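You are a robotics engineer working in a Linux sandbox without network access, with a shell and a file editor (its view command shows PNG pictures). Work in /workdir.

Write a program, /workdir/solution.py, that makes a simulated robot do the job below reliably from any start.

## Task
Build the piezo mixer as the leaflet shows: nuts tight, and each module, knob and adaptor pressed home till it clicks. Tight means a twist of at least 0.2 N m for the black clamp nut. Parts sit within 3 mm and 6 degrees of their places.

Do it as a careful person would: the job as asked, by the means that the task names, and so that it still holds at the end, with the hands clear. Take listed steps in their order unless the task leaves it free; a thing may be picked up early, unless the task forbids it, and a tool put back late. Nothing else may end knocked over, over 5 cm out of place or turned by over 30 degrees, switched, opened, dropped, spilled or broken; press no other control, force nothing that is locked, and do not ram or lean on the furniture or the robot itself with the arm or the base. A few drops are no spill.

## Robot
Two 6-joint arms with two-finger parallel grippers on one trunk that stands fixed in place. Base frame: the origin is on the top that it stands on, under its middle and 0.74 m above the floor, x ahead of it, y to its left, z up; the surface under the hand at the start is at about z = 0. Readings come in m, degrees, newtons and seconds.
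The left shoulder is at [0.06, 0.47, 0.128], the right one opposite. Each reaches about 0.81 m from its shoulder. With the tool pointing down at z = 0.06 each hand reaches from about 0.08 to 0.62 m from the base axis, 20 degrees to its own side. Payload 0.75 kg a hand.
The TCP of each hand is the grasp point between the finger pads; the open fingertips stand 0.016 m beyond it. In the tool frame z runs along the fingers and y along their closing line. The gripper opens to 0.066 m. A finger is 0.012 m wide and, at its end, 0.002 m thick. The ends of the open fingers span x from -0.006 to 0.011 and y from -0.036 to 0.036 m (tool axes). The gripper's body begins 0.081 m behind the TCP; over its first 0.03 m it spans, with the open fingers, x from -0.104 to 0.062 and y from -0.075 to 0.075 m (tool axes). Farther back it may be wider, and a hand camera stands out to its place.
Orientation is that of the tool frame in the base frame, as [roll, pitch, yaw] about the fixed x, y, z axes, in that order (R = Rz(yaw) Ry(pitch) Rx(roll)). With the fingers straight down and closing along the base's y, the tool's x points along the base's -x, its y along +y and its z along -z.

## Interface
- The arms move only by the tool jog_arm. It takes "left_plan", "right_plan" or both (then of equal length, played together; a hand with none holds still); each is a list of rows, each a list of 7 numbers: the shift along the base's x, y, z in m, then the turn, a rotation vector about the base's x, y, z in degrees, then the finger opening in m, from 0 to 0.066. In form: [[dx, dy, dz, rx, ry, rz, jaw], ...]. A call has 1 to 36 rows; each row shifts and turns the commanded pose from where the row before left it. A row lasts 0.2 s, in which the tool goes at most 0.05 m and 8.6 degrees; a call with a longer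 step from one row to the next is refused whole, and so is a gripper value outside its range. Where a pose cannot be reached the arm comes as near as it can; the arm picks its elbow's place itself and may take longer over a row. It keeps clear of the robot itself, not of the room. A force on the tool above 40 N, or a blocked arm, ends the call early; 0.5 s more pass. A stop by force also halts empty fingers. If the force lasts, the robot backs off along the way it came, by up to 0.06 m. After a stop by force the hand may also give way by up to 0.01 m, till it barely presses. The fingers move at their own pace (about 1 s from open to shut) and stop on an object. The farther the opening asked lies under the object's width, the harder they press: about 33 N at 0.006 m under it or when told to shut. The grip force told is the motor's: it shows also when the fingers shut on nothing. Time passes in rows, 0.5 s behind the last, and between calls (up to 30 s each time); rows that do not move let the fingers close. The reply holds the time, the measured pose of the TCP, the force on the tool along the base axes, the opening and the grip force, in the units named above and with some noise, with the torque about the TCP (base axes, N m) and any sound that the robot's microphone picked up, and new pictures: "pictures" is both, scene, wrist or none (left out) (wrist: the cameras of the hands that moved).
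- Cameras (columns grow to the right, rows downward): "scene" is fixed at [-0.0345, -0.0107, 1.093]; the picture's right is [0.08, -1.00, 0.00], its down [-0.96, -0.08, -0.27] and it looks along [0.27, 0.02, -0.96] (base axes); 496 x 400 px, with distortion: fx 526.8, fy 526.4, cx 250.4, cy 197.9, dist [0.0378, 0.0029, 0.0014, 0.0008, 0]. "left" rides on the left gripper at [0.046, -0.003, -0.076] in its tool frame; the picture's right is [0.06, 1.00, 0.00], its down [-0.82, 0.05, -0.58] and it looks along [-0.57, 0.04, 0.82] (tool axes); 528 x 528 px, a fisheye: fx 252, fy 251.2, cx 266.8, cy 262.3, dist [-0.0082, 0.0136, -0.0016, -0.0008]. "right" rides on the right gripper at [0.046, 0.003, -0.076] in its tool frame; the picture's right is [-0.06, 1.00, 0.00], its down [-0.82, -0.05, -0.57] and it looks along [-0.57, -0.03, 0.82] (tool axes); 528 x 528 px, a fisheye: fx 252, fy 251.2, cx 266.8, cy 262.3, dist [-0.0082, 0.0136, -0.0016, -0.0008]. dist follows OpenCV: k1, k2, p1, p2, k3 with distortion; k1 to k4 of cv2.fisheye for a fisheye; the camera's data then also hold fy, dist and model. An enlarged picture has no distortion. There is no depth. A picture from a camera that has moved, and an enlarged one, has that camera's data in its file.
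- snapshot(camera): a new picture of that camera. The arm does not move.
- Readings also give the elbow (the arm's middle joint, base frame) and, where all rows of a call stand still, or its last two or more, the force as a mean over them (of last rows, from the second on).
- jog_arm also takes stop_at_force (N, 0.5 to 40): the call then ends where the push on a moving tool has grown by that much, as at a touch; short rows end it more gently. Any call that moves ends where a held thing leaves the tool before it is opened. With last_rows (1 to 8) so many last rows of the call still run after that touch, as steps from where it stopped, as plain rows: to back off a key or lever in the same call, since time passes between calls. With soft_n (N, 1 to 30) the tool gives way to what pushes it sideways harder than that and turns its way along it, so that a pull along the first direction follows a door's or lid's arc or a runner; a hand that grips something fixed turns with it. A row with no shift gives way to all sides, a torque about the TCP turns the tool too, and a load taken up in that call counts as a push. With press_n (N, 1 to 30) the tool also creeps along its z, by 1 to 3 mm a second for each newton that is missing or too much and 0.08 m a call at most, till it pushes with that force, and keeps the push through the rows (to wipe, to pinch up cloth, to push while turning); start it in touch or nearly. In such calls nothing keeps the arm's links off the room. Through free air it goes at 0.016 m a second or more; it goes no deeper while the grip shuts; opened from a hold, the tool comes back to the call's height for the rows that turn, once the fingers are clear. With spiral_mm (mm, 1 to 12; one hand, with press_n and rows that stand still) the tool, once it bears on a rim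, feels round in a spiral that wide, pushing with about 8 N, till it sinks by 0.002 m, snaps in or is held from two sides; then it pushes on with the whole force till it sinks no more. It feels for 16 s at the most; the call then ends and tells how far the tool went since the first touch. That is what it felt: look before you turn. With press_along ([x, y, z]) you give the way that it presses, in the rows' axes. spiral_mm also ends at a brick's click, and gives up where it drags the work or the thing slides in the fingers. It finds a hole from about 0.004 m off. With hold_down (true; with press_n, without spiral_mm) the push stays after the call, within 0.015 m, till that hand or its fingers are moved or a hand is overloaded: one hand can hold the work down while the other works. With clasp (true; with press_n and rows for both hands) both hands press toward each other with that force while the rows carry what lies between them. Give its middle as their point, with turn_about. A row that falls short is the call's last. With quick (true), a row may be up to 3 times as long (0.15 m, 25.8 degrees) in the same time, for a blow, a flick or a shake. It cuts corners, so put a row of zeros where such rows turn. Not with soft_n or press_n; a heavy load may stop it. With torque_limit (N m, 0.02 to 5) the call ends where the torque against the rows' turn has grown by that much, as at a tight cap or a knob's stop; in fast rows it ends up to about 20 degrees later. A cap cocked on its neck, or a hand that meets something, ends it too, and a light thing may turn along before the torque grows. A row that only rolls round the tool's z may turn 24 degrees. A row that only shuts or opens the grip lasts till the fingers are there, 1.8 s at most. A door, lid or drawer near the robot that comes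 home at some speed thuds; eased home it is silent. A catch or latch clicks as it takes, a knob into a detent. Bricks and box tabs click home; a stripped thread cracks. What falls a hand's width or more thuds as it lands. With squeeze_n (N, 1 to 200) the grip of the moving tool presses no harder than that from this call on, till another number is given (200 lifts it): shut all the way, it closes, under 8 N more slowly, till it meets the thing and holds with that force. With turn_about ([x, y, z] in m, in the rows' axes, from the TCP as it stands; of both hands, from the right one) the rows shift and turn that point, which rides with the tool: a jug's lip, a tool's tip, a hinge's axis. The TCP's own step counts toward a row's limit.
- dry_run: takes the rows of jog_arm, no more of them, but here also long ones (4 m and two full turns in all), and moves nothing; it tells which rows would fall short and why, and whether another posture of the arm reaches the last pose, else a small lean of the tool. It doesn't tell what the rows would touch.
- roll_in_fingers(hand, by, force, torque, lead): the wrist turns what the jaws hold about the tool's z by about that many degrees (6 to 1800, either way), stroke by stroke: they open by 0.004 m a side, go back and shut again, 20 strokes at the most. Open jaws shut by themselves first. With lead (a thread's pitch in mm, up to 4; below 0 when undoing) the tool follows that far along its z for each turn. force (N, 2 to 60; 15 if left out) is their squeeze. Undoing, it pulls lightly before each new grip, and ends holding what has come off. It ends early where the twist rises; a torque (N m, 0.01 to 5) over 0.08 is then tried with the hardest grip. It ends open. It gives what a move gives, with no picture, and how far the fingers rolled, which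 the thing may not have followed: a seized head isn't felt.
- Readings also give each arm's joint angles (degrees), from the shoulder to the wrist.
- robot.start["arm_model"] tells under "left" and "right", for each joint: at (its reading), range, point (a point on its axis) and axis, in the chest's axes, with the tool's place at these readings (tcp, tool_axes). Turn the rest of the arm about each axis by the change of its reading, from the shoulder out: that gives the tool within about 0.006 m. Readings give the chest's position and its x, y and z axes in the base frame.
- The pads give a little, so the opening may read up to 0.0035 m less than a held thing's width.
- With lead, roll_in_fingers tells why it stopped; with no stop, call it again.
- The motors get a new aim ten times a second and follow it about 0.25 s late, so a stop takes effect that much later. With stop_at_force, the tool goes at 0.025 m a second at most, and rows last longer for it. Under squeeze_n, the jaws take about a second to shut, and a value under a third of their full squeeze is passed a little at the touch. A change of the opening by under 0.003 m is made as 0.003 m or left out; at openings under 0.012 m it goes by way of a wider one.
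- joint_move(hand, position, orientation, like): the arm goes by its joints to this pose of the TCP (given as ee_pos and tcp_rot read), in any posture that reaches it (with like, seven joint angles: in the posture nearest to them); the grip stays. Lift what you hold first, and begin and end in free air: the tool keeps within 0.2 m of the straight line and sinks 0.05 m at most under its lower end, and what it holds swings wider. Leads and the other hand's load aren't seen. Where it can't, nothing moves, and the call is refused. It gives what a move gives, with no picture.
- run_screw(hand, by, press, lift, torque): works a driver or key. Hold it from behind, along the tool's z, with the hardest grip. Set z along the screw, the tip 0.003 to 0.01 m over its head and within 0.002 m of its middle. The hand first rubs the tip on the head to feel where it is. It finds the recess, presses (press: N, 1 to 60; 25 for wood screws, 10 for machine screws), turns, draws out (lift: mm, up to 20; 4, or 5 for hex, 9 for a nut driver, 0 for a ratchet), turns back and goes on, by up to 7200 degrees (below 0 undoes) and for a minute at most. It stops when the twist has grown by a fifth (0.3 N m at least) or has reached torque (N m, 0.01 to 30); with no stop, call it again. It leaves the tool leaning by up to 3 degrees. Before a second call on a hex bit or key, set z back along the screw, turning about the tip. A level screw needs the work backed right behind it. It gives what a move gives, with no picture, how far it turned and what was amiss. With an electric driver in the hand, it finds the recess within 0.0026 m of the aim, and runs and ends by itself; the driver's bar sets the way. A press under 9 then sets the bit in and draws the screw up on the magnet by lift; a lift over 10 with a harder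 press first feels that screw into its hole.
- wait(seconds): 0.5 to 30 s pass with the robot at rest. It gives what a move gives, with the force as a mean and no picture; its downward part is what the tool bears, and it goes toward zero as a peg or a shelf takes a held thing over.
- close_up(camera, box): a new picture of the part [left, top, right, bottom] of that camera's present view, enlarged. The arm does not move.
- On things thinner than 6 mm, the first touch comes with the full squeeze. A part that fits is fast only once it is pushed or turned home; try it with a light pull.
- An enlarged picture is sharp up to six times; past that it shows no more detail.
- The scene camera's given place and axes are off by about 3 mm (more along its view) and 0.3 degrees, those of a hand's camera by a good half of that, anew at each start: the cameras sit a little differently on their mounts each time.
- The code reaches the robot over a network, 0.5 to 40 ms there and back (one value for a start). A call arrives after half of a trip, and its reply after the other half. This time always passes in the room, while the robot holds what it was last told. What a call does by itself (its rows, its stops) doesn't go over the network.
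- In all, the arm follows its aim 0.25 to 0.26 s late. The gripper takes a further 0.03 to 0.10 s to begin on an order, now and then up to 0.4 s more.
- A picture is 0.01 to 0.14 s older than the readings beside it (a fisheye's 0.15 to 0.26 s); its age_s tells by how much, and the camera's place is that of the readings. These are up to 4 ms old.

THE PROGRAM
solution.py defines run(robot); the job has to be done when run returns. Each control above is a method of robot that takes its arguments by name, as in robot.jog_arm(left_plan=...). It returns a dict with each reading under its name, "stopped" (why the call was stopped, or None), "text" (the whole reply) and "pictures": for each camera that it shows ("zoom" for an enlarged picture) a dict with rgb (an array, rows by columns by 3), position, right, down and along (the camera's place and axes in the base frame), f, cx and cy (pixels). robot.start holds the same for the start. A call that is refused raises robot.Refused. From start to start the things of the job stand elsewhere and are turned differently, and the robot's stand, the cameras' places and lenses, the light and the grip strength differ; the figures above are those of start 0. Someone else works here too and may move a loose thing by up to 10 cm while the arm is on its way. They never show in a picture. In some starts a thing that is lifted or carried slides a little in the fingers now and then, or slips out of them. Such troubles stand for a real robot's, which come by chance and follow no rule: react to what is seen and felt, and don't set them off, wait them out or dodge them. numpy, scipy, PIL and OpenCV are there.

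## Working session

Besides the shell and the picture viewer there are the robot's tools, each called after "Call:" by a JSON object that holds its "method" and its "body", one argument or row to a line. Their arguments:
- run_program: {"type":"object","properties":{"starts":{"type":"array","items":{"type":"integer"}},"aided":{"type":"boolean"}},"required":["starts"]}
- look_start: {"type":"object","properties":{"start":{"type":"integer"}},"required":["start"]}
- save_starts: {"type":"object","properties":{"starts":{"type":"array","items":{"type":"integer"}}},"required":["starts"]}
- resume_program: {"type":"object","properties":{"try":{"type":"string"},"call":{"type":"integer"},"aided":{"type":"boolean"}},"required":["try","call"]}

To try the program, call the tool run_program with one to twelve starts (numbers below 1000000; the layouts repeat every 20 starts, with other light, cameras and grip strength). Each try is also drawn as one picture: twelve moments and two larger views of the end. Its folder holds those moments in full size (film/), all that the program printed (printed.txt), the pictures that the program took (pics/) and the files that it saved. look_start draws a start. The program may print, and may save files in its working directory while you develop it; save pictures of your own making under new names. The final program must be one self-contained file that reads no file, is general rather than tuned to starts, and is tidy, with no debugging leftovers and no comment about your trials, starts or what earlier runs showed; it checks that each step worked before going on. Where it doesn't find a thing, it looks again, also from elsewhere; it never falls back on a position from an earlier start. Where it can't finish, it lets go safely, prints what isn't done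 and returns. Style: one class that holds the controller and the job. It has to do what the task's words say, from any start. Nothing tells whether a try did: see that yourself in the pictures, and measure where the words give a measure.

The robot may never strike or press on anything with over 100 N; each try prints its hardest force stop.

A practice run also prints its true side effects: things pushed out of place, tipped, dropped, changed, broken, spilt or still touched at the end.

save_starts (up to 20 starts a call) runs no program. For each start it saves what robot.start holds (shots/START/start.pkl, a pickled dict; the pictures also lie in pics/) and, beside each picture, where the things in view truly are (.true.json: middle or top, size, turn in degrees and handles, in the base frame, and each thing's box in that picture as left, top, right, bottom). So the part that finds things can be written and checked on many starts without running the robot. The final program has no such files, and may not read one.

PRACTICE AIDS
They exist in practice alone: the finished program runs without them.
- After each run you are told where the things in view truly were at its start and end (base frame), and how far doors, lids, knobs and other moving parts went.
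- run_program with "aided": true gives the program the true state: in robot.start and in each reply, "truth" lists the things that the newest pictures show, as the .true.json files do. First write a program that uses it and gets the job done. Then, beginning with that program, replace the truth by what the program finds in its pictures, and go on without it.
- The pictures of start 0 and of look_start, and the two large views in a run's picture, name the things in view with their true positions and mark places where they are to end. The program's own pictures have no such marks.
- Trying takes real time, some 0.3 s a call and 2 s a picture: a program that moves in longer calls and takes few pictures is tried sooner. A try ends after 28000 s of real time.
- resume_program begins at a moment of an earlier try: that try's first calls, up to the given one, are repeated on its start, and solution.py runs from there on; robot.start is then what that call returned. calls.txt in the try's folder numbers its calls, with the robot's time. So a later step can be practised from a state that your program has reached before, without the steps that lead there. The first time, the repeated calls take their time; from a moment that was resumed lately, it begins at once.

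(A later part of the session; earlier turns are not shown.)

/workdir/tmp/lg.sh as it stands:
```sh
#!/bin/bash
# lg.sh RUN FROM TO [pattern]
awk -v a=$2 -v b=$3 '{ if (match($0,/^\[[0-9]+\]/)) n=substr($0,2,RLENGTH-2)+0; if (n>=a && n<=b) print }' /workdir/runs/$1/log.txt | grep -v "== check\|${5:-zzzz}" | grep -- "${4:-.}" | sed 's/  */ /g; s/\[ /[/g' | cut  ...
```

```bash
cd /workdir; ls runs | tail -8; grep -v "== check" runs/036_start13/log.txt | sed 's/  */ /g; s/\[ /[/g' | cut -c1-170 | head -120
```

```text
033_start14
033_start4
034_start4
035_start0
035_start13
035_start4
035_start7
036_start13
[524] move clamp nut right w25.6 tilt 0->0 cost 12 right
[526] held clamp nut 0.78/50 [378.8 -141.7 109.5] tilt 0 yaw -90 d [-0.99 -0.73 0.58 0.08 0.1 -0. ] 0.78/50 0.78/51
[527] console 0.61 [-0.31 -0.13 0.75 -0.04 0.09 -0.02]
[530] held clamp nut 0.80/55 [381.1 -143.6 88.6] tilt 0 yaw -90 d [0.13 0.08 -0.13 0.02 0.01 -0. ] 0.80/55 0.79/54
[531] console 0.68 [0.06 -0.2 -0.57 0.03 0.02 -0.04]
[535] over [-0.07 0.14 0.3 -0.1 -0.16 0.08] F [0.4 0.9 1.2] gap 24.2
[536] in [-0.37 -0.24 -0.13 -0.16 -0.05 0.09] F [1.1 0.4 2.4] gap 24.2
[537] deep [-0.2 -0.35 -0.53 -0.15 -0.05 0.1 ] F [0.7 1.8 1.9] gap 24.2
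 back [0.83 2.76 -0.49 -0.44 3.33 -0.01]
[545] nut clamp nut 0.81/76 [380.9 -144.8 67. ] tilt 1 yaw -0 d [1.04 0.41 0.05 0.78 0.11 89.55] [0.12 -1.07 6.51 0.57 -0.05 -0. ] [-0.03 -0.35 -0.34 0.08 0.05 0.29]
 shut [-0.65 0.43 0.32] 25.2 [-0.2 -1.4 7.1] -0.01 16.2
 rolled False 151.5 [-1.37 -0.08 4.26] 24.5 [3.9 2.7 -0.2] 0.01
 back [1.34 1.59 4.8 0.07 0.44 0. ]
[553] nut clamp nut 0.15/0 [380.7 -143.7 77.7] tilt 0 yaw -0 d [-0.14 0.15 10.79 0.2 -0.39 89.55] [-0.08 0.11 17.26 -0.12 -0.01 0. ] [0.06 0.16 -0.74 -0.08 -0.13 0.03]
 shut [0.88 0.92 2.35] 0.0 [0.8 1. 1.6] -0.01 11.7
 rolled False 150.1 [2.17 3.16 4.05] 0.0 [-3. -3. -0.1] 0.02
 back [1.18 1.78 3.22 0.16 0.44 0. ]
[561] nut clamp nut 0.17/1 [380.9 -143.7 56.1] tilt 0 yaw -0 d [-0.07 0.39 -10.86 0.28 -0.32 89.55] [0.03 0.04 -4.4 -0.03 -0.01 0. ] [0.39 -0.44 0.59 0.23 0.15 0.23]
 shut [0.69 -0.38 3.17] 0.0 [0.3 0.6 1.2] 0.01 18.5
 rolled False 150.0 [1.74 1.79 4.85] 0.0 [-2.9 -2. 0.1] 0.02
 back [1.34 2.34 6.55 0.09 0.75 0. ]
[567] nut clamp nut 0.17/1 [380.9 -143.8 56.1] tilt 0 yaw -0 d [0.02 0.41 -10.81 0.32 -0.27 89.55] [0.05 -0.04 -4.35 0.03 -0. -0. ] [-0.2 0.26 0.1 0.24 0.07 0.14]
 shut [0.62 0.52 3.2 ] 0.0 [-0.7 1.1 1.4] -0.01 18.6
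 rolled False 150.4 [2.44 1.98 4.73] 0.0 [-3.4 -3.4 -0.6] 0.01
 back [2.04 1.37 7.08 0.17 0.7 0. ]
[573] nut clamp nut 0.17/1 [381. -143.9 55.9] tilt 0 yaw -0 d [0.11 0.46 -10.98 0.31 -0.23 89.55] [0.1 -0.14 -4.51 0.05 0.03 -0. ] [0.53 0.28 0.05 -0.21 -0.28 0.2 ]
 shut [1.32 0.4 2.37] 0.0 [0.1 0.8 1.3] -0.03 15.6
 rolled False 149.4 [1.72 1.58 4.92] 0.0 [-4.2 -5. -0.7] 0.03
 back [1.45 2.43 6.05 0.09 0.75 0. ]
[581] nut clamp nut 0.17/1 [381. -143.9 55.9] tilt 0 yaw -0 d [0.09 0.47 -10.99 0.34 -0.21 89.55] [0.1 -0.11 -4.53 0.08 0.03 -0. ] [-0.47 0.07 -0.96 -0.18 -0.22 0.12]
 shut [0.2 0.61 2.77] 0.0 [0.2 0.7 0.9] 0.0 16.1
 rolled False 150.3 [2.35 0.41 3.97] 0.0 [-3. -3.4 0.4] 0.02
 back [1.43 1.6 6.2 0.08 0.45 0. ]
[588] nut clamp nut 0.19/1 [380.8 -143.8 56.4] tilt 0 yaw -0 d [-0.01 0.34 -10.54 0.37 -0.32 89.55] [-0.02 -0.02 -4.08 0.03 -0.07 -0. ] [-0.63 -0.06 -0.55 0.04 0.09 -0.12
 shut [0.03 0.68 2.76] 0.0 [-2. -0.9 -0.2] 0.03 18.7
 rolled False 150.9 [1.46 2.07 3.74] 0.0 [-2.1 -2. 0.6] -0.03
 back [0.97 2.12 4.66 0.17 0.82 0. ]
[595] nut clamp nut 0.16/1 [380.9 -143.8 77. ] tilt 0 yaw -0 d [0.04 0.29 10.08 0.14 -0.22 89.55] [0.06 -0.07 16.54 -0.05 0.14 -0. ] [-0.43 0.37 -0.82 0.03 -0.13 -0.21]
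 shut [-0.09 0.92 2.38] 0.0 [1.2 1.9 1.3] 0.0 19.2
 rolled False 150.5 [1.67 1.13 4.11] 0.0 [0.8 1.1 1.2] -0.01
 back [1.17 1.99 6.02 0.27 0.61 0. ]
[601] nut clamp nut 0.18/1 [380.8 -143.8 77.4] tilt 0 yaw -0 d [0.01 0.21 10.52 0.28 -0.3 89.55] [-0.02 -0.04 16.98 -0.01 0.01 0. ] [-0.02 0.15 -0.93 0.02 -0.04 -0.06]
 shut [0.44 0.42 1.51] 0.0 [1.6 2.9 2. ] -0.02 18.0
 rolled False 150.3 [1.97 1.92 4. ] 0.0 [-1. -0.6 0.7] 0.02
 back [1.96 2.39 7.82 0.29 0.62 0. ]
[607] nut clamp nut 0.17/1 [381.1 -143.7 57.7] tilt 0 yaw -0 d [-0.12 0.62 -9.19 0.18 -0.25 89.55] [0.26 0.09 -2.73 -0.04 0.1 0. ] [0.38 -0.05 -0.63 0.03 -0.03 -0.13]
 shut [0.75 0.65 1.44] 0.0 [-1.5 -0.7 0.5] 0.0 1.5
 rolled False 150.6 [1.65 1.84 3.59] 0.0 [0.3 0.7 1.4] 0.01
 back [2.05 1.6 7.72 0.29 0.63 0. ]
[613] nut clamp nut 0.15/0 [381. -143.9 59.8] tilt 0 yaw -0 d [0.07 0.49 -7.15 0.27 -0.19 89.55] [0.15 -0.09 -0.69 0.05 0.08 -0. ] [0.4 0.2 -0.48 0.14 -0.21 -0.26]
 shut 0.0 [-0.2 0.2 1.3] 0.02 25.5
 step -147.64 -148.97 0.02 [0.3 0.8 1.4] 0.0
 step -146.64 -148.17 -0.03 [1.6 0.7 2. ] 0.0
 step -145.64 -147.2 0.02 [-0.1 -0.3 1.5] 0.0
 step -144.64 -146.05 0.02 [-1.6 -1.6 0.3] 0.0
 step -143.64 -145.02 0.03 [-2.3 -1.9 0.5] 0.0
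 step -142.64 -143.97 0.02 [-1.4 -0.7 0.5] 0.0
 step -141.64 -142.89 -0.04 [-0.2 -0.1 1.2] 0.0
 step -140.64 -141.79 0.06 [-0.4 -0.4 0.2] 0.0
 step -139.64 -141.04 0.01 [-1.7 -2. -0.4] 0.0
 step -138.64 -139.91 0.03 [-0.7 -0.7 1.2] 0.0
 step -137.64 -139.05 0.03 [-2.7 -2.1 0.1] 0.0
 step -136.64 -138.02 0.0 [-0.2 -0.5 -0.5] 0.0
 step -132.64 -133.97 -0.02 [1.4 2.5 1.8] 0.0
 step -128.64 -130.14 0.01 [1.3 2. 1.4] 0.0
 step -124.64 -126.09 0.03 [-2.7 -1.5 0.1] 0.0
 step -120.64 -122.42 0.0 [0.6 2. 0.3] 0.0
 step -116.64 -117.91 0.01 [2.5 2.4 1.3] 0.0
 step -112.64 -114.25 0.0 [-0.5 -0.1 1.1] 0.0
 step -108.64 -110.31 0.03 [-0.3 1.2 -0.8] 0.0
 step -104.64 -106.36 0.04 [-1.2 -1.5 0.5] 0.0
 step -100.64 -102.17 0.02 [-1.6 -1.2 -0.6] 0.0
 step -96.64 -98.37 0.04 [0.4 -0.6 -0.1] 0.0
 back [1.14 2.76 2.96 0.4 0.6 0. ]
[640] nut clamp nut 0.16/1 [380.7 -143.7 65.7] tilt 0 yaw -0 d [-0.06 0.19 -1.19 0.33 -0.36 89.55] [-0.12 0.03 5.28 -0.02 -0.07 -0. ] [0.41 0.15 0.4 0.28 0.13 0.01]
[640] home [0. 0. 0. 0. 0. 0.] F [-0.8 -0.1 1.3] gap 37.9 True
[643] console 0.24 [-15.55 -1.84 1.8 -0.1 0.05 -0.39]
Trying again: the console was not where it had been.
[647] move clamp nut right w25.6 tilt 0->0 cost 12 right
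[650] near clamp nut 0.16/1 [373.6 -144.2 67.4] tilt 0 yaw -87 d [0.09 -7.28 6.96 -0.28 0.03 0. ]
Trying again: the clamp nut is not where it had been.
[654] socket clamp nut 0.69/45 [342.3 -169.7 63.3] tilt 1 yaw -12 d [0.28 -0.42 3.01 0.16 -0.5 -0. ]
[654] move clamp nut right w25.6 tilt 1->0 cost 12 right
[657] near clamp nut 0.81/71 [341.8 -169.3 63.3] tilt 0 yaw -109 d [-0.27 -0.54 0. -1.04 -0.19 0. ]
[659] at [0.63 -0.52 -1.15 0.02 -0.1 0.08] F [-0.7 1.9 2.8] gap 40.1
[660] shut [0.35 -1.64 -0.91 -0.18 -0.12 0.08] F [-0.1 0. 7.5] gap 24.7
 back [1.69 0.87 -2.01 -0.98 3.55 -0.03]
[668] nut clamp nut 0.81/74 [342.5 -170.5 63.5] tilt 1 yaw -12 d [0.05 -0.34 0.07 1.01 0.3 96.72] [0.7 -1.06 3.16 0.89 0.06 -0. ] [-0.39 0.45 0.08 0.05 0.05 0.14]
 shut [-0.71 1.01 0.24] 25.2 [-0.8 -0.7 6.4] -0.05 15.8
 rolled False 151.5 [-1.13 0.22 2.42] 24.5 [1.5 1.7 0.7] 0.07
 back [0.13 4.16 3.25 0.12 0.41 0. ]
[675] nut clamp nut 0.81/68 [341.6 -171. 62.7] tilt 1 yaw -12 d [0.88 -1.06 -0.69 1.09 0.31 96.72] [-0.12 -1.8 2.41 0.94 0.02 -0. ] [-0.22 -0.22 0.28 -0. -0.05 0.12]
 shut [-1.31 0.96 1.58] 24.7 [-0.1 0.9 4.7] -0.02 12.2
 rolled False 150.4 [-0.55 0.53 3.81] 24.7 [2.1 0.9 0.2] 0.06
 back [0.32 4.05 3.54 0.11 0.47 0. ]
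[682] nut clamp nut 0.84/77 [341.5 -170.8 61.6] tilt 1 yaw -12 d [0.77 -1.23 -1.8 1.08 0.29 96.72] [-0.28 -1.66 1.3 0.92 0.01 -0. ] [0.23 0.04 -0.24 0.17 -0.29 0.1 ]
 shut [-0.29 1.26 1. ] 24.7 [0.7 -0.8 4.8] -0.01 13.1
 rolled False 150.4 [-0.55 0.85 3.1 ] 24.7 [-1.2 -1.8 1.1] 0.07
 back [1.01 2.8 3.56 0.12 0.31 0. ]
[688] nut clamp nut 0.83/75 [341.6 -171. 61.3] tilt 1 yaw -12 d [0.85 -1. -2.13 1.09 0.42 96.72] [-0.07 -1.77 0.97 1.01 0.08 -0. ] [-0.02 -0.16 0.75 -0.01 0.12 0.24]
 shut [-0.62 1.16 2.18] 24.7 [-1.6 -2.2 2.9] 0.01 12.0
[690] jog_arm {'torque_limit': 0.15} stopped in row 13 (right hand): the torque grew by the amount asked; the commanded pose is now the measured one
 rolled True -15.3 [0.38 1.58 3.39] 24.7 [-0.3 -1.9 -0.5] -0.14
 back [-0.03 1.94 0.51 0.34 -0.28 -0. ]
[696] nut clamp nut 0.85/79 [341.4 -170.8 61.2] tilt 1 yaw -12 d [0.73 -1.35 -2.23 1.15 0.17 96.71] [-0.4 -1.61 0.87 0.88 -0.1 -0. ] [0.22 0.03 -0.43 0.04 0.13 0.06]
 shut 24.7 [-0.5 -0.6 7.2] -0.02 33.0
 step -148.8 -151.5 0.15 [0.5 -0.1 7.3] 24.7
 step -147.8 -150.72 0.18 [-0.9 -0.7 9.4] 24.7
 step -146.8 -149.89 0.21 [-0.5 -0.2 9.3] 24.7
 step -145.8 -148.74 0.2 [-1. -0.7 9.5] 24.7
 step -144.8 -148.08 0.31 [-2.2 -4. 4.4] 24.7
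 step -143.8 -146.93 0.2 [0.1 -1.3 8.5] 24.7
 step -142.8 -145.69 0.23 [0.2 -1. 8.4] 24.7
 step -141.8 -144.82 0.26 [0.5 -1.6 3.5] 24.7
 step -140.8 -143.85 0.18 [-0.9 -1.2 9.4] 24.7
 step -139.8 -143.16 0.28 [-0.9 -1. 4.7] 24.7
 step -138.8 -141.26 0.06 [-0.3 -0.4 4.4] 24.5
 step -137.8 -140.55 0.16 [0.5 -1.8 1.6] 24.5
 step -133.8 -136.9 0.23 [0.9 -0.4 4.8] 24.2
 step -129.8 -133.42 0.29 [-0.5 -2.2 3.5] 24.0
```

```bash
cd /workdir; grep -v "== check" runs/036_start13/log.txt | sed 's/  */ /g; s/\[ /[/g' | cut -c1-170 | sed -n 120,215p; grep -v "^$" runs/036_start13/printed.txt | tail -5 | cut -c1-300; ls runs/036_start13 | grep -v "^v\|^ck"
```

```text
 step -129.8 -133.42 0.29 [-0.5 -2.2 3.5] 24.0
 step -125.8 -129.33 0.39 [0.8 0.8 5.8] 24.0
 step -121.8 -125.49 0.34 [1.8 -1.1 10.3] 24.2
 step -117.8 -122.11 0.42 [2. 1.2 8.6] 24.2
 step -113.8 -117.38 0.37 [2.4 -0.1 4.5] 24.5
 step -109.8 -113.77 0.38 [1.8 -0.8 7.1] 24.5
 step -105.8 -108.59 0.21 [1.9 -0.5 6. ] 24.2
 step -101.8 -105.14 0.22 [0.1 -3.9 7.1] 23.8
 step -97.8 -101.42 0.29 [1.4 -4. 8.2] 23.5
 back [0.24 2.4 3.21 -0.15 0.19 -0. ]
[725] nut clamp nut 0.82/71 [341.5 -170.7 60.8] tilt 1 yaw -12 d [0.63 -1.2 -2.58 1.12 0.44 96.72] [-0.24 -1.53 0.52 1.04 0.07 -0. ] [-0.43 -0.55 -0.15 -0.06 0.03 -0.15]
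[725] home [0. 0. 0. 0. 0. 0.] F [-0.5 0.9 1.2] gap 37.7 True
[728] console 0.68 [-0.79 -0.91 0.94 0.03 0.37 -0.32]
[729] seated clamp nut 0.82/64 [341. -170.3 61. ] tilt 0 yaw -13 d [-0.81 -1.26 0.74 0.61 0.28 -0.32] [-0.01 -0.35 -0.19 0.58 -0.09 -0. ] [0. 0. 0. 0.]
[729] move clamp nut right w25.6 tilt 3->0 cost 25 [100.6 -86.4 -0. ] tilt 0 yaw 90
[733] near clamp nut 0.79/68 [265.7 -336.3 9.2] tilt 1 yaw -91 d [1.04 -1.03 0.03 -2.72 -0.65 -0.05]
[737] at [0.87 -0.72 -0.36 -0.08 0.11 0.23] F [0.8 1.1 3.3] gap 40.6
[738] shut [0.96 -0.82 -0.16 -0.08 0.1 0.23] F [0.6 0.1 1.4] gap 24.7
[740] held clamp nut 0.80/57 [265.9 -336.3 60.6] tilt 1 yaw -91 d [-0.77 0.47 0.37 0.04 -0.01 -0. ] 0.80/57 0.80/56
[740] move clamp nut right w25.6 tilt 0->0 cost 25 [100.6 -86.4 -0. ] tilt 0 yaw -30
[743] held clamp nut 0.78/49 [97.6 -86.3 51.4] tilt 0 yaw -30 d [-1.9 0.27 0.53 -0.27 -0.2 0. ] 0.78/49 0.77/48
[750] down [101.78 -87.06 -0.46] F [-0.2 -0.5 12. ] gap 24.5
[752] move clamp nut left w25.6 tilt 0->0 cost 13 left
[758] near clamp nut 0.80/69 [103.7 -89.8 -1.6] tilt 0 yaw 82 d [-2.39 -2.26 -1.1 -0.34 0.21 0. ]
[763] at [-1.34 -0.96 -2. 0.09 -0.31 0.04] F [-0.2 -1.6 1.9] gap 34.1
[764] shut [-1.23 -1.04 -1.7 0.09 -0.31 0.04] F [0.7 -2.2 8.2] gap 24.7
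[766] held clamp nut 0.74/45 [102.6 -92.1 52.9] tilt 1 yaw 82 d [0.08 -0.06 0.37 0.01 0.06 0. ] 0.74/45 0.74/45
[766] move clamp nut left w25.6 tilt 1->0 cost 12 left
[768] held clamp nut 0.76/48 [386.9 34.6 114. ] tilt 1 yaw -103 d [0.55 -0.23 0.36 -0.01 -0.02 -0. ] 0.76/48 0.77/50
[769] console 0.67 [-0.52 0.42 0.18 -0.06 -0.43 -0.03]
[771] held clamp nut 0.76/49 [386.6 36.6 87.7] tilt 1 yaw -103 d [0.08 0.17 -0.09 -0.21 0. 0. ] 0.76/49 0.75/47
[772] console 0.62 [-0.12 0.13 -0.46 0.06 -0.03 0.04]
[775] over [-0.27 0.19 -0.07 0.15 -0.09 -0.11] F [0.3 0.9 2.6] gap 24.7
[776] in [-0.14 0.38 -0.96 0.26 -0.19 -0.1 ] F [2. -2.8 1.7] gap 24.7
[777] deep [-0.42 0.19 0.25 0.26 -0.19 -0.09] F [1.4 -1.7 1.2] gap 24.7
 back [-1.95 -1.3 -4.96 -0.57 1.16 -0.01]
[784] nut clamp nut 0.79/69 [387.5 38. 66.3] tilt 0 yaw -13 d [-0.54 0.24 -0.15 -0.37 0.85 89.92] [0.57 0.52 6.2 0.09 0.53 0. ] [-0.15 -0.27 0.2 -0.05 0.47 -0.12]
 shut [-0.06 -0.37 0.59] 25.2 [-2.3 2.9 4.7] 0.01 12.1
[786] jog_arm {'torque_limit': 0.15} stopped in row 7 (left hand): the torque grew by the amount asked; the commanded pose is now the measured one
 rolled True -95.1 [0.65 -0.05 3.83] 23.8 [3.2 -4.2 7.2] -0.08
 back [2.9 0.64 3.35 -0.37 1.16 -0. ]
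[792] nut clamp nut 0.79/70 [389.2 37.1 65.9] tilt 1 yaw -13 d [-0.09 2.11 -0.6 -0.74 1.56 89.91] [2.45 0.07 5.76 0.31 1.21 0. ] [-0.04 -0.06 -1.35 -0.14 -0.23 0.29]
 shut 24.7 [2.7 -0.9 6.6] -0.01 33.2
 slow False -112.46 -114.14 0.07 [-0.5 1.9 5.8] 24.7
 slow False -76.46 -77.29 0.03 [3.7 -2. 7.6] 24.7
 slow False -40.46 -41.2 0.03 [0.7 0.4 1.7] 24.7
 slow False -4.46 -4.95 0.04 [5.7 -5.5 12.1] 24.7
 back [1.52 -0.65 3.29 -0.49 0.57 -0. ]
[806] nut clamp nut 0.77/64 [388.6 37.1 65.9] tilt 0 yaw -13 d [0.04 1.55 -0.56 -0.45 1.29 89.91] [1.88 -0.05 5.8 0.32 0.85 0. ] [-0.15 -0.06 0.24 -0.16 -0.13 -0.2 ]
[806] home [0. 0. 0. 0. 0. 0.] F [1.7 -1.2 1.5] gap 37.9 True
[809] console 0.70 [1.85 -0.72 0.71 0.03 0.27 -0.45]
[810] seated clamp nut 0.83/80 [388.6 36.7 66.2] tilt 0 yaw -13 d [1.94 -0.49 6.06 0.1 0.34 -0.45] [0.06 0.23 5.36 0.07 0.06 0. ] [0. 0. 0. 0.]
Trying again: the clamp nut is not quite home.
[811] move clamp nut left w25.6 tilt 0->0 cost 12 left
[814] near clamp nut 0.83/78 [388.6 36.7 66.3] tilt 0 yaw -154 d [-0.01 0.02 0.17 -0.44 0.18 0. ]
[819] at [-0.08 -0.77 -0.47 -0.08 -0.13 -0.25] F [-1.6 3.1 -0.1] gap 39.8
[820] shut [-0.03 -0.19 -0.18 -0.29 -0.04 -0.25] F [-1.9 4.1 3.8] gap 24.7
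 back [-0.32 -0.04 -4.21 -3.56 1.97 -0.06]
[828] nut clamp nut 0.79/68 [388.7 37. 65.1] tilt 0 yaw -13 d [-0.4 -0.21 -1.22 -0.28 -0.53 141. ] [0.15 0.54 4.31 0.08 0.27 0. ] [0.39 0.69 0.93 -0.19 0.15 0.12]
 shut [-0.11 0.79 2.73] 24.7 [2.9 -3.7 10.7] -0.07 12.2
[830] jog_arm {'torque_limit': 0.15} stopped in row 7 (left hand): the torque grew by the amount asked; the commanded pose is now the measured one
 rolled True -95.6 [-0.55 -0.39 8.01] 24.2 [-1.5 1.5 2.1] 0.07
 back [-1.2 -0.81 1.94 -0.5 0.04 -0. ]
[836] nut clamp nut 0.83/81 [388.5 37.1 66.2] tilt 0 yaw -13 d [-0.25 -0.38 -0.12 -0.26 -0.61 141. ] [-0.07 0.57 5.41 0.03 0.24 0. ] [0.29 1.08 -0.97 -0.11 0.15 0. ]
 shut 24.2 [-1.3 2.1 5.2] -0.02 32.6
 slow False -113.5 -114.35 0.04 [-4.6 5.9 1.1] 24.2
 slow False -77.5 -78.05 0.05 [0.3 0.6 8.2] 24.2
 slow False -41.5 -41.95 0.04 [-6.4 10.4 1.1] 24.2
 slow False -5.5 -5.57 0.07 [-7.3 9.9 -0.1] 24.2
 back [1.31 0.5 4.13 0.69 0.17 0. ]
[851] nut clamp nut 0.82/75 [389.1 36.5 65.5] tilt 0 yaw -13 d [-0.54 0.45 -0.79 -0.29 -0.4 141. ] [0.67 0.11 4.73 0.17 0.31 0. ] [-0.19 0.59 1.15 0.2 -0.14 -0.09]
[851] home [0. 0. 0. 0. 0. 0.] F [0.9 -1.3 1.8] gap 38.2 True
[854] console 0.62 [1. -0.67 0.99 0.04 0.25 -0.09]
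[855] seated clamp nut 0.83/80 [389.3 36.1 66.5] tilt 0 yaw -13 d [0.86 -0.18 5.64 -0.04 -0. -0.09] [-0.16 0.49 4.65 -0.08 -0.25 -0. ] [0. 0. 0. 0.]
Trying again: the clamp nut is not quite home.
[856] move clamp nut left w25.6 tilt 0->0 cost 12 left
[859] near clamp nut 0.82/77 [388.7 36.4 65.7] tilt 0 yaw -157 d [0.43 -0.48 -0.73 -0.28 0.03 0. ]
[864] at [-1.46 0.52 -1.84 -0.02 -0.25 0.17] F [0.7 -1.6 1.6] gap 39.1
[865] shut [-2.27 -0.28 -1.14 -0.02 -0.25 0.27] F [-0.4 0.2 7.5] gap 24.2
 back [1.47 -2.21 5.48 -1.24 0.7 -0.01]
[873] nut clamp nut 0.78/67 [389.2 36.2 65.8] tilt 0 yaw -13 d [-0.55 0.48 0.08 -0.36 -0.38 144.29] [-0.27 0.55 4. -0.18 -0.04 -0. ] [0.52 0.47 -0.36 -0.11 -0.18 -0.02]
 shut [0.51 0.17 0.33] 25.2 [-1.8 3.5 4.3] 0.05 13.4
 rolled False 149.6 [-1.09 -0.05 4.92] 25.2 [5.4 -5.3 7.3] 0.01
 back [29.15 17.87 8.03 2.21 0.08 0. ]
[881] nut clamp nut 0.28/2 [389. 35.6 73.8] tilt 0 yaw -13 d [-0.19 0.95 8.06 -0.02 -0.31 144.29] [-0.32 -0.07 11.98 -0.05 -0.27 -0. ] [10.92 8.9 -6.77 0.42 -1.36 -1.07]
 shut [-5.18 0.44 -3.92] 0.0 [-7.3 -6.2 17.7] -0.11 10.8
 rolled False 153.2 [-26.16 -18.71 14.12] 0.0 [5.5 -2.9 4.8] 0.03
[885] jog_arm {} stops so far: 1 | stopped in row 17 (left hand): the arm was blocked (hand on something outside); the commanded pose is now the measured one
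Trying again: the left hand stopped: stopped in row 17 (left hand): the arm was blocked (hand on something outside); the commanded pose is now the measured one.
[887] move clamp nut left w25.6 tilt 0->0 cost 13 left
[890] near clamp nut 0.24/2 [385.8 35.5 67.4] tilt 0 yaw -93 d [1.09 -2.61 1.65 -0.18 -0.13 -0. ]
Trying again: the clamp nut is not where it had been.
[894] socket clamp nut 0.22/1 [389.2 36. 55.8] tilt 1 yaw -13 d [-0.14 0.36 -6. -0.46 -0.1 -0. ]
[896] socket clamp nut 0.23/2 [389.5 35.3 79.7] tilt 0 yaw -13 d [0.2 -0.28 17.92 0.17 0.15 0. ]
[899] hunt 0.00/0 d 
[905] look [442. -63. 9.] clam 0.19/1 knob 0.44/12 [436.1 -59.5 10.6] tilt 90 yaw -68
Trying again: the clamp nut slipped out of the left hand.
Trying again: the clamp nut slipped out of the left hand.
Trying again: the clamp nut slipped out of the left hand.
Trying again: the clamp nut slipped out of the left hand.
end calls 1973 cpu 230 left {'clamp nut': ['left'], 'knob': ['red', 'yellow', 'green', 'blue', 'white'], 'adaptor': ['IN 1', 'IN 2', 'IN 3', 'IN 4']}
calls.txt
film
film.png
log.txt
pics
printed.txt
solution.py
```

```bash
cd /workdir; tmp/lg.sh 036_start13 896 1973 . "look\|both\|hunt" | head -70
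```

```text
[896] socket clamp nut 0.23/2 [389.5 35.3 79.7] tilt 0 yaw -13 d [0.2 -0.28 17.92 0.17 0.15 0. ]
[1112] found clamp nut 0.73/57 [410.9 36.2 66.6] tilt 2 yaw 0 d 
[1112] found clamp nut 0.66/43 [411.3 35.7 66.4] tilt 1 yaw 0 d 
[1112] move clamp nut left w25.6 tilt 2->0 cost 12 left
[1115] near clamp nut 0.81/76 [410.8 36.4 67.1] tilt 1 yaw -112 d [-0.12 -0.15 0.48 -0.5 -0.13 -0. ]
[1117] at [-0.21 -0.16 0.43 0.04 0.1 -0.18] F [0.8 -1.3 1.5] gap 39.1
[1118] shut [0.09 0.51 2.82 -0.06 0.2 -0.28] F [-3.9 5.6 1.2] gap 24.7
[1119] jog_arm {} stops so far: 1 | stopped in row 11 (left hand): the held thing left the tool; the commanded pose is now the measured one
Trying again: the clamp nut slipped out of the left hand.
[1123] socket clamp nut 0.23/2 [389.4 35.2 73.7] tilt 0 yaw -13 d [0.15 -0.36 11.84 0.22 0.23 0. ]
[1125] socket clamp nut 0.22/1 [388.9 35.9 64.5] tilt 0 yaw -13 d [-0.4 0.21 2.68 -0.02 -0.27 -0. ]
[1277] found clamp nut 0.77/59 [404.7 36.9 66.7] tilt 2 yaw -180 d 
[1277] found clamp nut 0.77/59 [404.5 37.2 67. ] tilt 3 yaw -180 d 
[1277] move clamp nut left w25.6 tilt 3->0 cost 13 left
[1280] near clamp nut 0.80/71 [404.4 37.6 67.3] tilt 2 yaw -110 d [-0.36 -0.12 0.37 -0.74 0.59 0.06]
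[1285] at [-0.67 -0.9 0.1 0.15 0.08 -0.01] F [1.1 -1.6 1.8] gap 39.1
[1286] shut [0.11 -0.48 0.42 0.04 0.38 -0. ] F [0.6 -0.3 2.9] gap 24.7
[1287] jog_arm {} stops so far: 1 | stopped in row 8 (left hand): the held thing left the tool; the commanded pose is now the measured one
Trying again: the clamp nut slipped out of the left hand.
[1291] socket clamp nut 0.23/2 [389.7 35.1 67.1] tilt 1 yaw -13 d [0.5 -0.43 5.25 0.46 0.42 0. ]
[1293] socket clamp nut 0.20/1 [390. 35.9 72.7] tilt 1 yaw -13 d [0.61 0.47 10.86 -0.37 0.41 0. ]
[1520] found clamp nut 0.73/52 [400.8 37.1 66.2] tilt 1 yaw 0 d 
[1520] found clamp nut 0.70/50 [401.6 37.2 66.8] tilt 3 yaw 0 d 
[1520] move clamp nut left w25.6 tilt 1->0 cost 13 left
[1523] near clamp nut 0.81/75 [401.3 37.7 66.1] tilt 2 yaw -112 d [-0.71 0.25 -0.12 0.18 0.68 0.04]
[1525] at [-0.79 -0.83 -1.24 -0.12 -0.08 -0.11] F [0.4 -0.1 2.3] gap 39.1
[1526] shut [0.06 -0.37 -0.52 -0.22 0.12 -0.1 ] F [-0.4 1.4 1.2] gap 24.5
[1527] jog_arm {} stops so far: 1 | stopped in row 13 (left hand): the held thing left the tool; the commanded pose is now the measured one
Trying again: the clamp nut slipped out of the left hand.
[1531] socket clamp nut 0.23/2 [389.6 35.6 78.2] tilt 1 yaw -13 d [0.32 0.01 16.35 0.02 0.57 0. ]
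[1533] socket clamp nut 0.21/1 [389.2 35.8 70.7] tilt 0 yaw -13 d [-0.15 0.15 8.9 0.18 -0.1 -0. ]
[1576] found clamp nut 0.80/56 [394.7 45.9 63.8] tilt 2 yaw -140 d 
[1576] found clamp nut 0.76/49 [394.5 45.4 63.2] tilt 1 yaw -140 d 
[1576] move clamp nut left w25.6 tilt 2->0 cost 13 left
[1583] near clamp nut 0.82/73 [393.3 45.1 64. ] tilt 2 yaw -140 d [1.64 -0.35 0.18 -0.29 0.02 0. ]
[1587] at [-1.75 0.88 -0.99 -0.06 0.31 0.16] F [1.2 0.1 2.7] gap 38.9
[1588] shut [-2.26 -0.76 1.06 0.24 0.32 0.16] F [0.2 -1.3 10.9] gap 24.7
[1589] jog_arm {} stops so far: 1 | stopped in row 9 (left hand): the held thing left the tool; the commanded pose is now the measured one
Trying again: the clamp nut slipped out of the left hand.
[1593] socket clamp nut 0.17/1 [389.4 35.6 74.3] tilt 0 yaw -13 d [0.1 -0.06 12.47 -0.17 0.18 0. ]
[1596] socket clamp nut 0.22/1 [389.6 35.2 62.8] tilt 0 yaw -13 d [0.39 -0.33 0.94 0.12 0.21 0. ]
[1657] found clamp nut 0.75/51 [390.6 45.5 63.8] tilt 2 yaw 120 d 
[1657] found clamp nut 0.81/70 [390.1 44.5 64.3] tilt 2 yaw 120 d 
[1657] move clamp nut left w25.6 tilt 2->0 cost 13 left
[1663] near clamp nut 0.81/74 [389.8 45. 64.7] tilt 2 yaw -164 d [0.19 -0.53 0.4 -0.14 0.65 0.03]
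[1668] at [-0.32 0.63 -0.68 -0.25 0.04 0.03] F [1.8 -1.3 2. ] gap 38.9
[1669] shut [-0.07 -1.24 2.61 0.45 0.26 0.04] F [-3.2 5. 2.6] gap 25.0
[1670] jog_arm {} stops so far: 1 | stopped in row 8 (left hand): the held thing left the tool; the commanded pose is now the measured one
Trying again: the clamp nut slipped out of the left hand.
[1675] socket clamp nut 0.22/2 [389.8 35. 72.1] tilt 1 yaw -13 d [0.64 -0.49 10.31 0.43 0.36 0. ]
[1677] socket clamp nut 0.24/2 [389.7 35.6 77.5] tilt 0 yaw -13 d [0.36 0.02 15.73 0.13 0.15 0. ]
[1739] found clamp nut 0.79/60 [388.9 45.6 63.7] tilt 2 yaw 0 d 
[1739] found clamp nut 0.66/37 [388.8 46.3 63.4] tilt 2 yaw 0 d 
[1739] move clamp nut left w25.6 tilt 2->0 cost 13 left
[1745] near clamp nut 0.78/63 [388.3 45.3 63.9] tilt 1 yaw -132 d [0.68 -0.24 0.15 -0.16 0.08 0. ]
[1750] at [0.08 0.11 0.15 -0.11 0.23 0.15] F [1. -1.5 1.7] gap 39.4
[1751] shut [-0.17 -0.8 2.4 0.39 0.14 0.15] F [1.4 -1.2 7.5] gap 24.7
[1752] jog_arm {} stops so far: 1 | stopped in row 9 (left hand): the held thing left the tool; the commanded pose is now the measured one
Trying again: the clamp nut slipped out of the left hand.
[1756] socket clamp nut 0.26/3 [389.6 36. 77.9] tilt 1 yaw -13 d [0.17 0.39 16.12 -0.22 0.24 0. ]
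[1758] socket clamp nut 0.24/2 [389.8 36. 78.4] tilt 1 yaw -13 d [0.42 0.48 16.54 -0.13 0.42 0. ]
[1796] found clamp nut 0.66/33 [386.1 47.2 63.3] tilt 2 yaw 0 d 
[1796] found clamp nut 0.73/47 [385.9 46.7 63.3] tilt 1 yaw 0 d 
[1796] move clamp nut left w25.6 tilt 1->0 cost 13 left
[1802] near clamp nut 0.80/70 [385. 46.4 64.6] tilt 1 yaw -139 d [0.9 -0.3 1.3 -0.43 -0.35 -0.01]
[1805] at [-0.69 -0.38 0.08 -0.13 -0. 0.38] F [0.6 0.3 2.9] gap 39.4
[1806] shut [-0.39 -0.71 2.36 -0.04 0.2 0.38] F [-0.4 1.6 2.5] gap 25.2
[1807] jog_arm {} stops so far: 1 | stopped in row 10 (left hand): the held thing left the tool; the commanded pose is now the measured one
Trying again: the clamp nut slipped out of the left hand.
[1811] socket clamp nut 0.27/3 [389.4 35.4 70.9] tilt 0 yaw -13 d [0.09 -0.22 9.09 0.35 -0.01 0. ]
```

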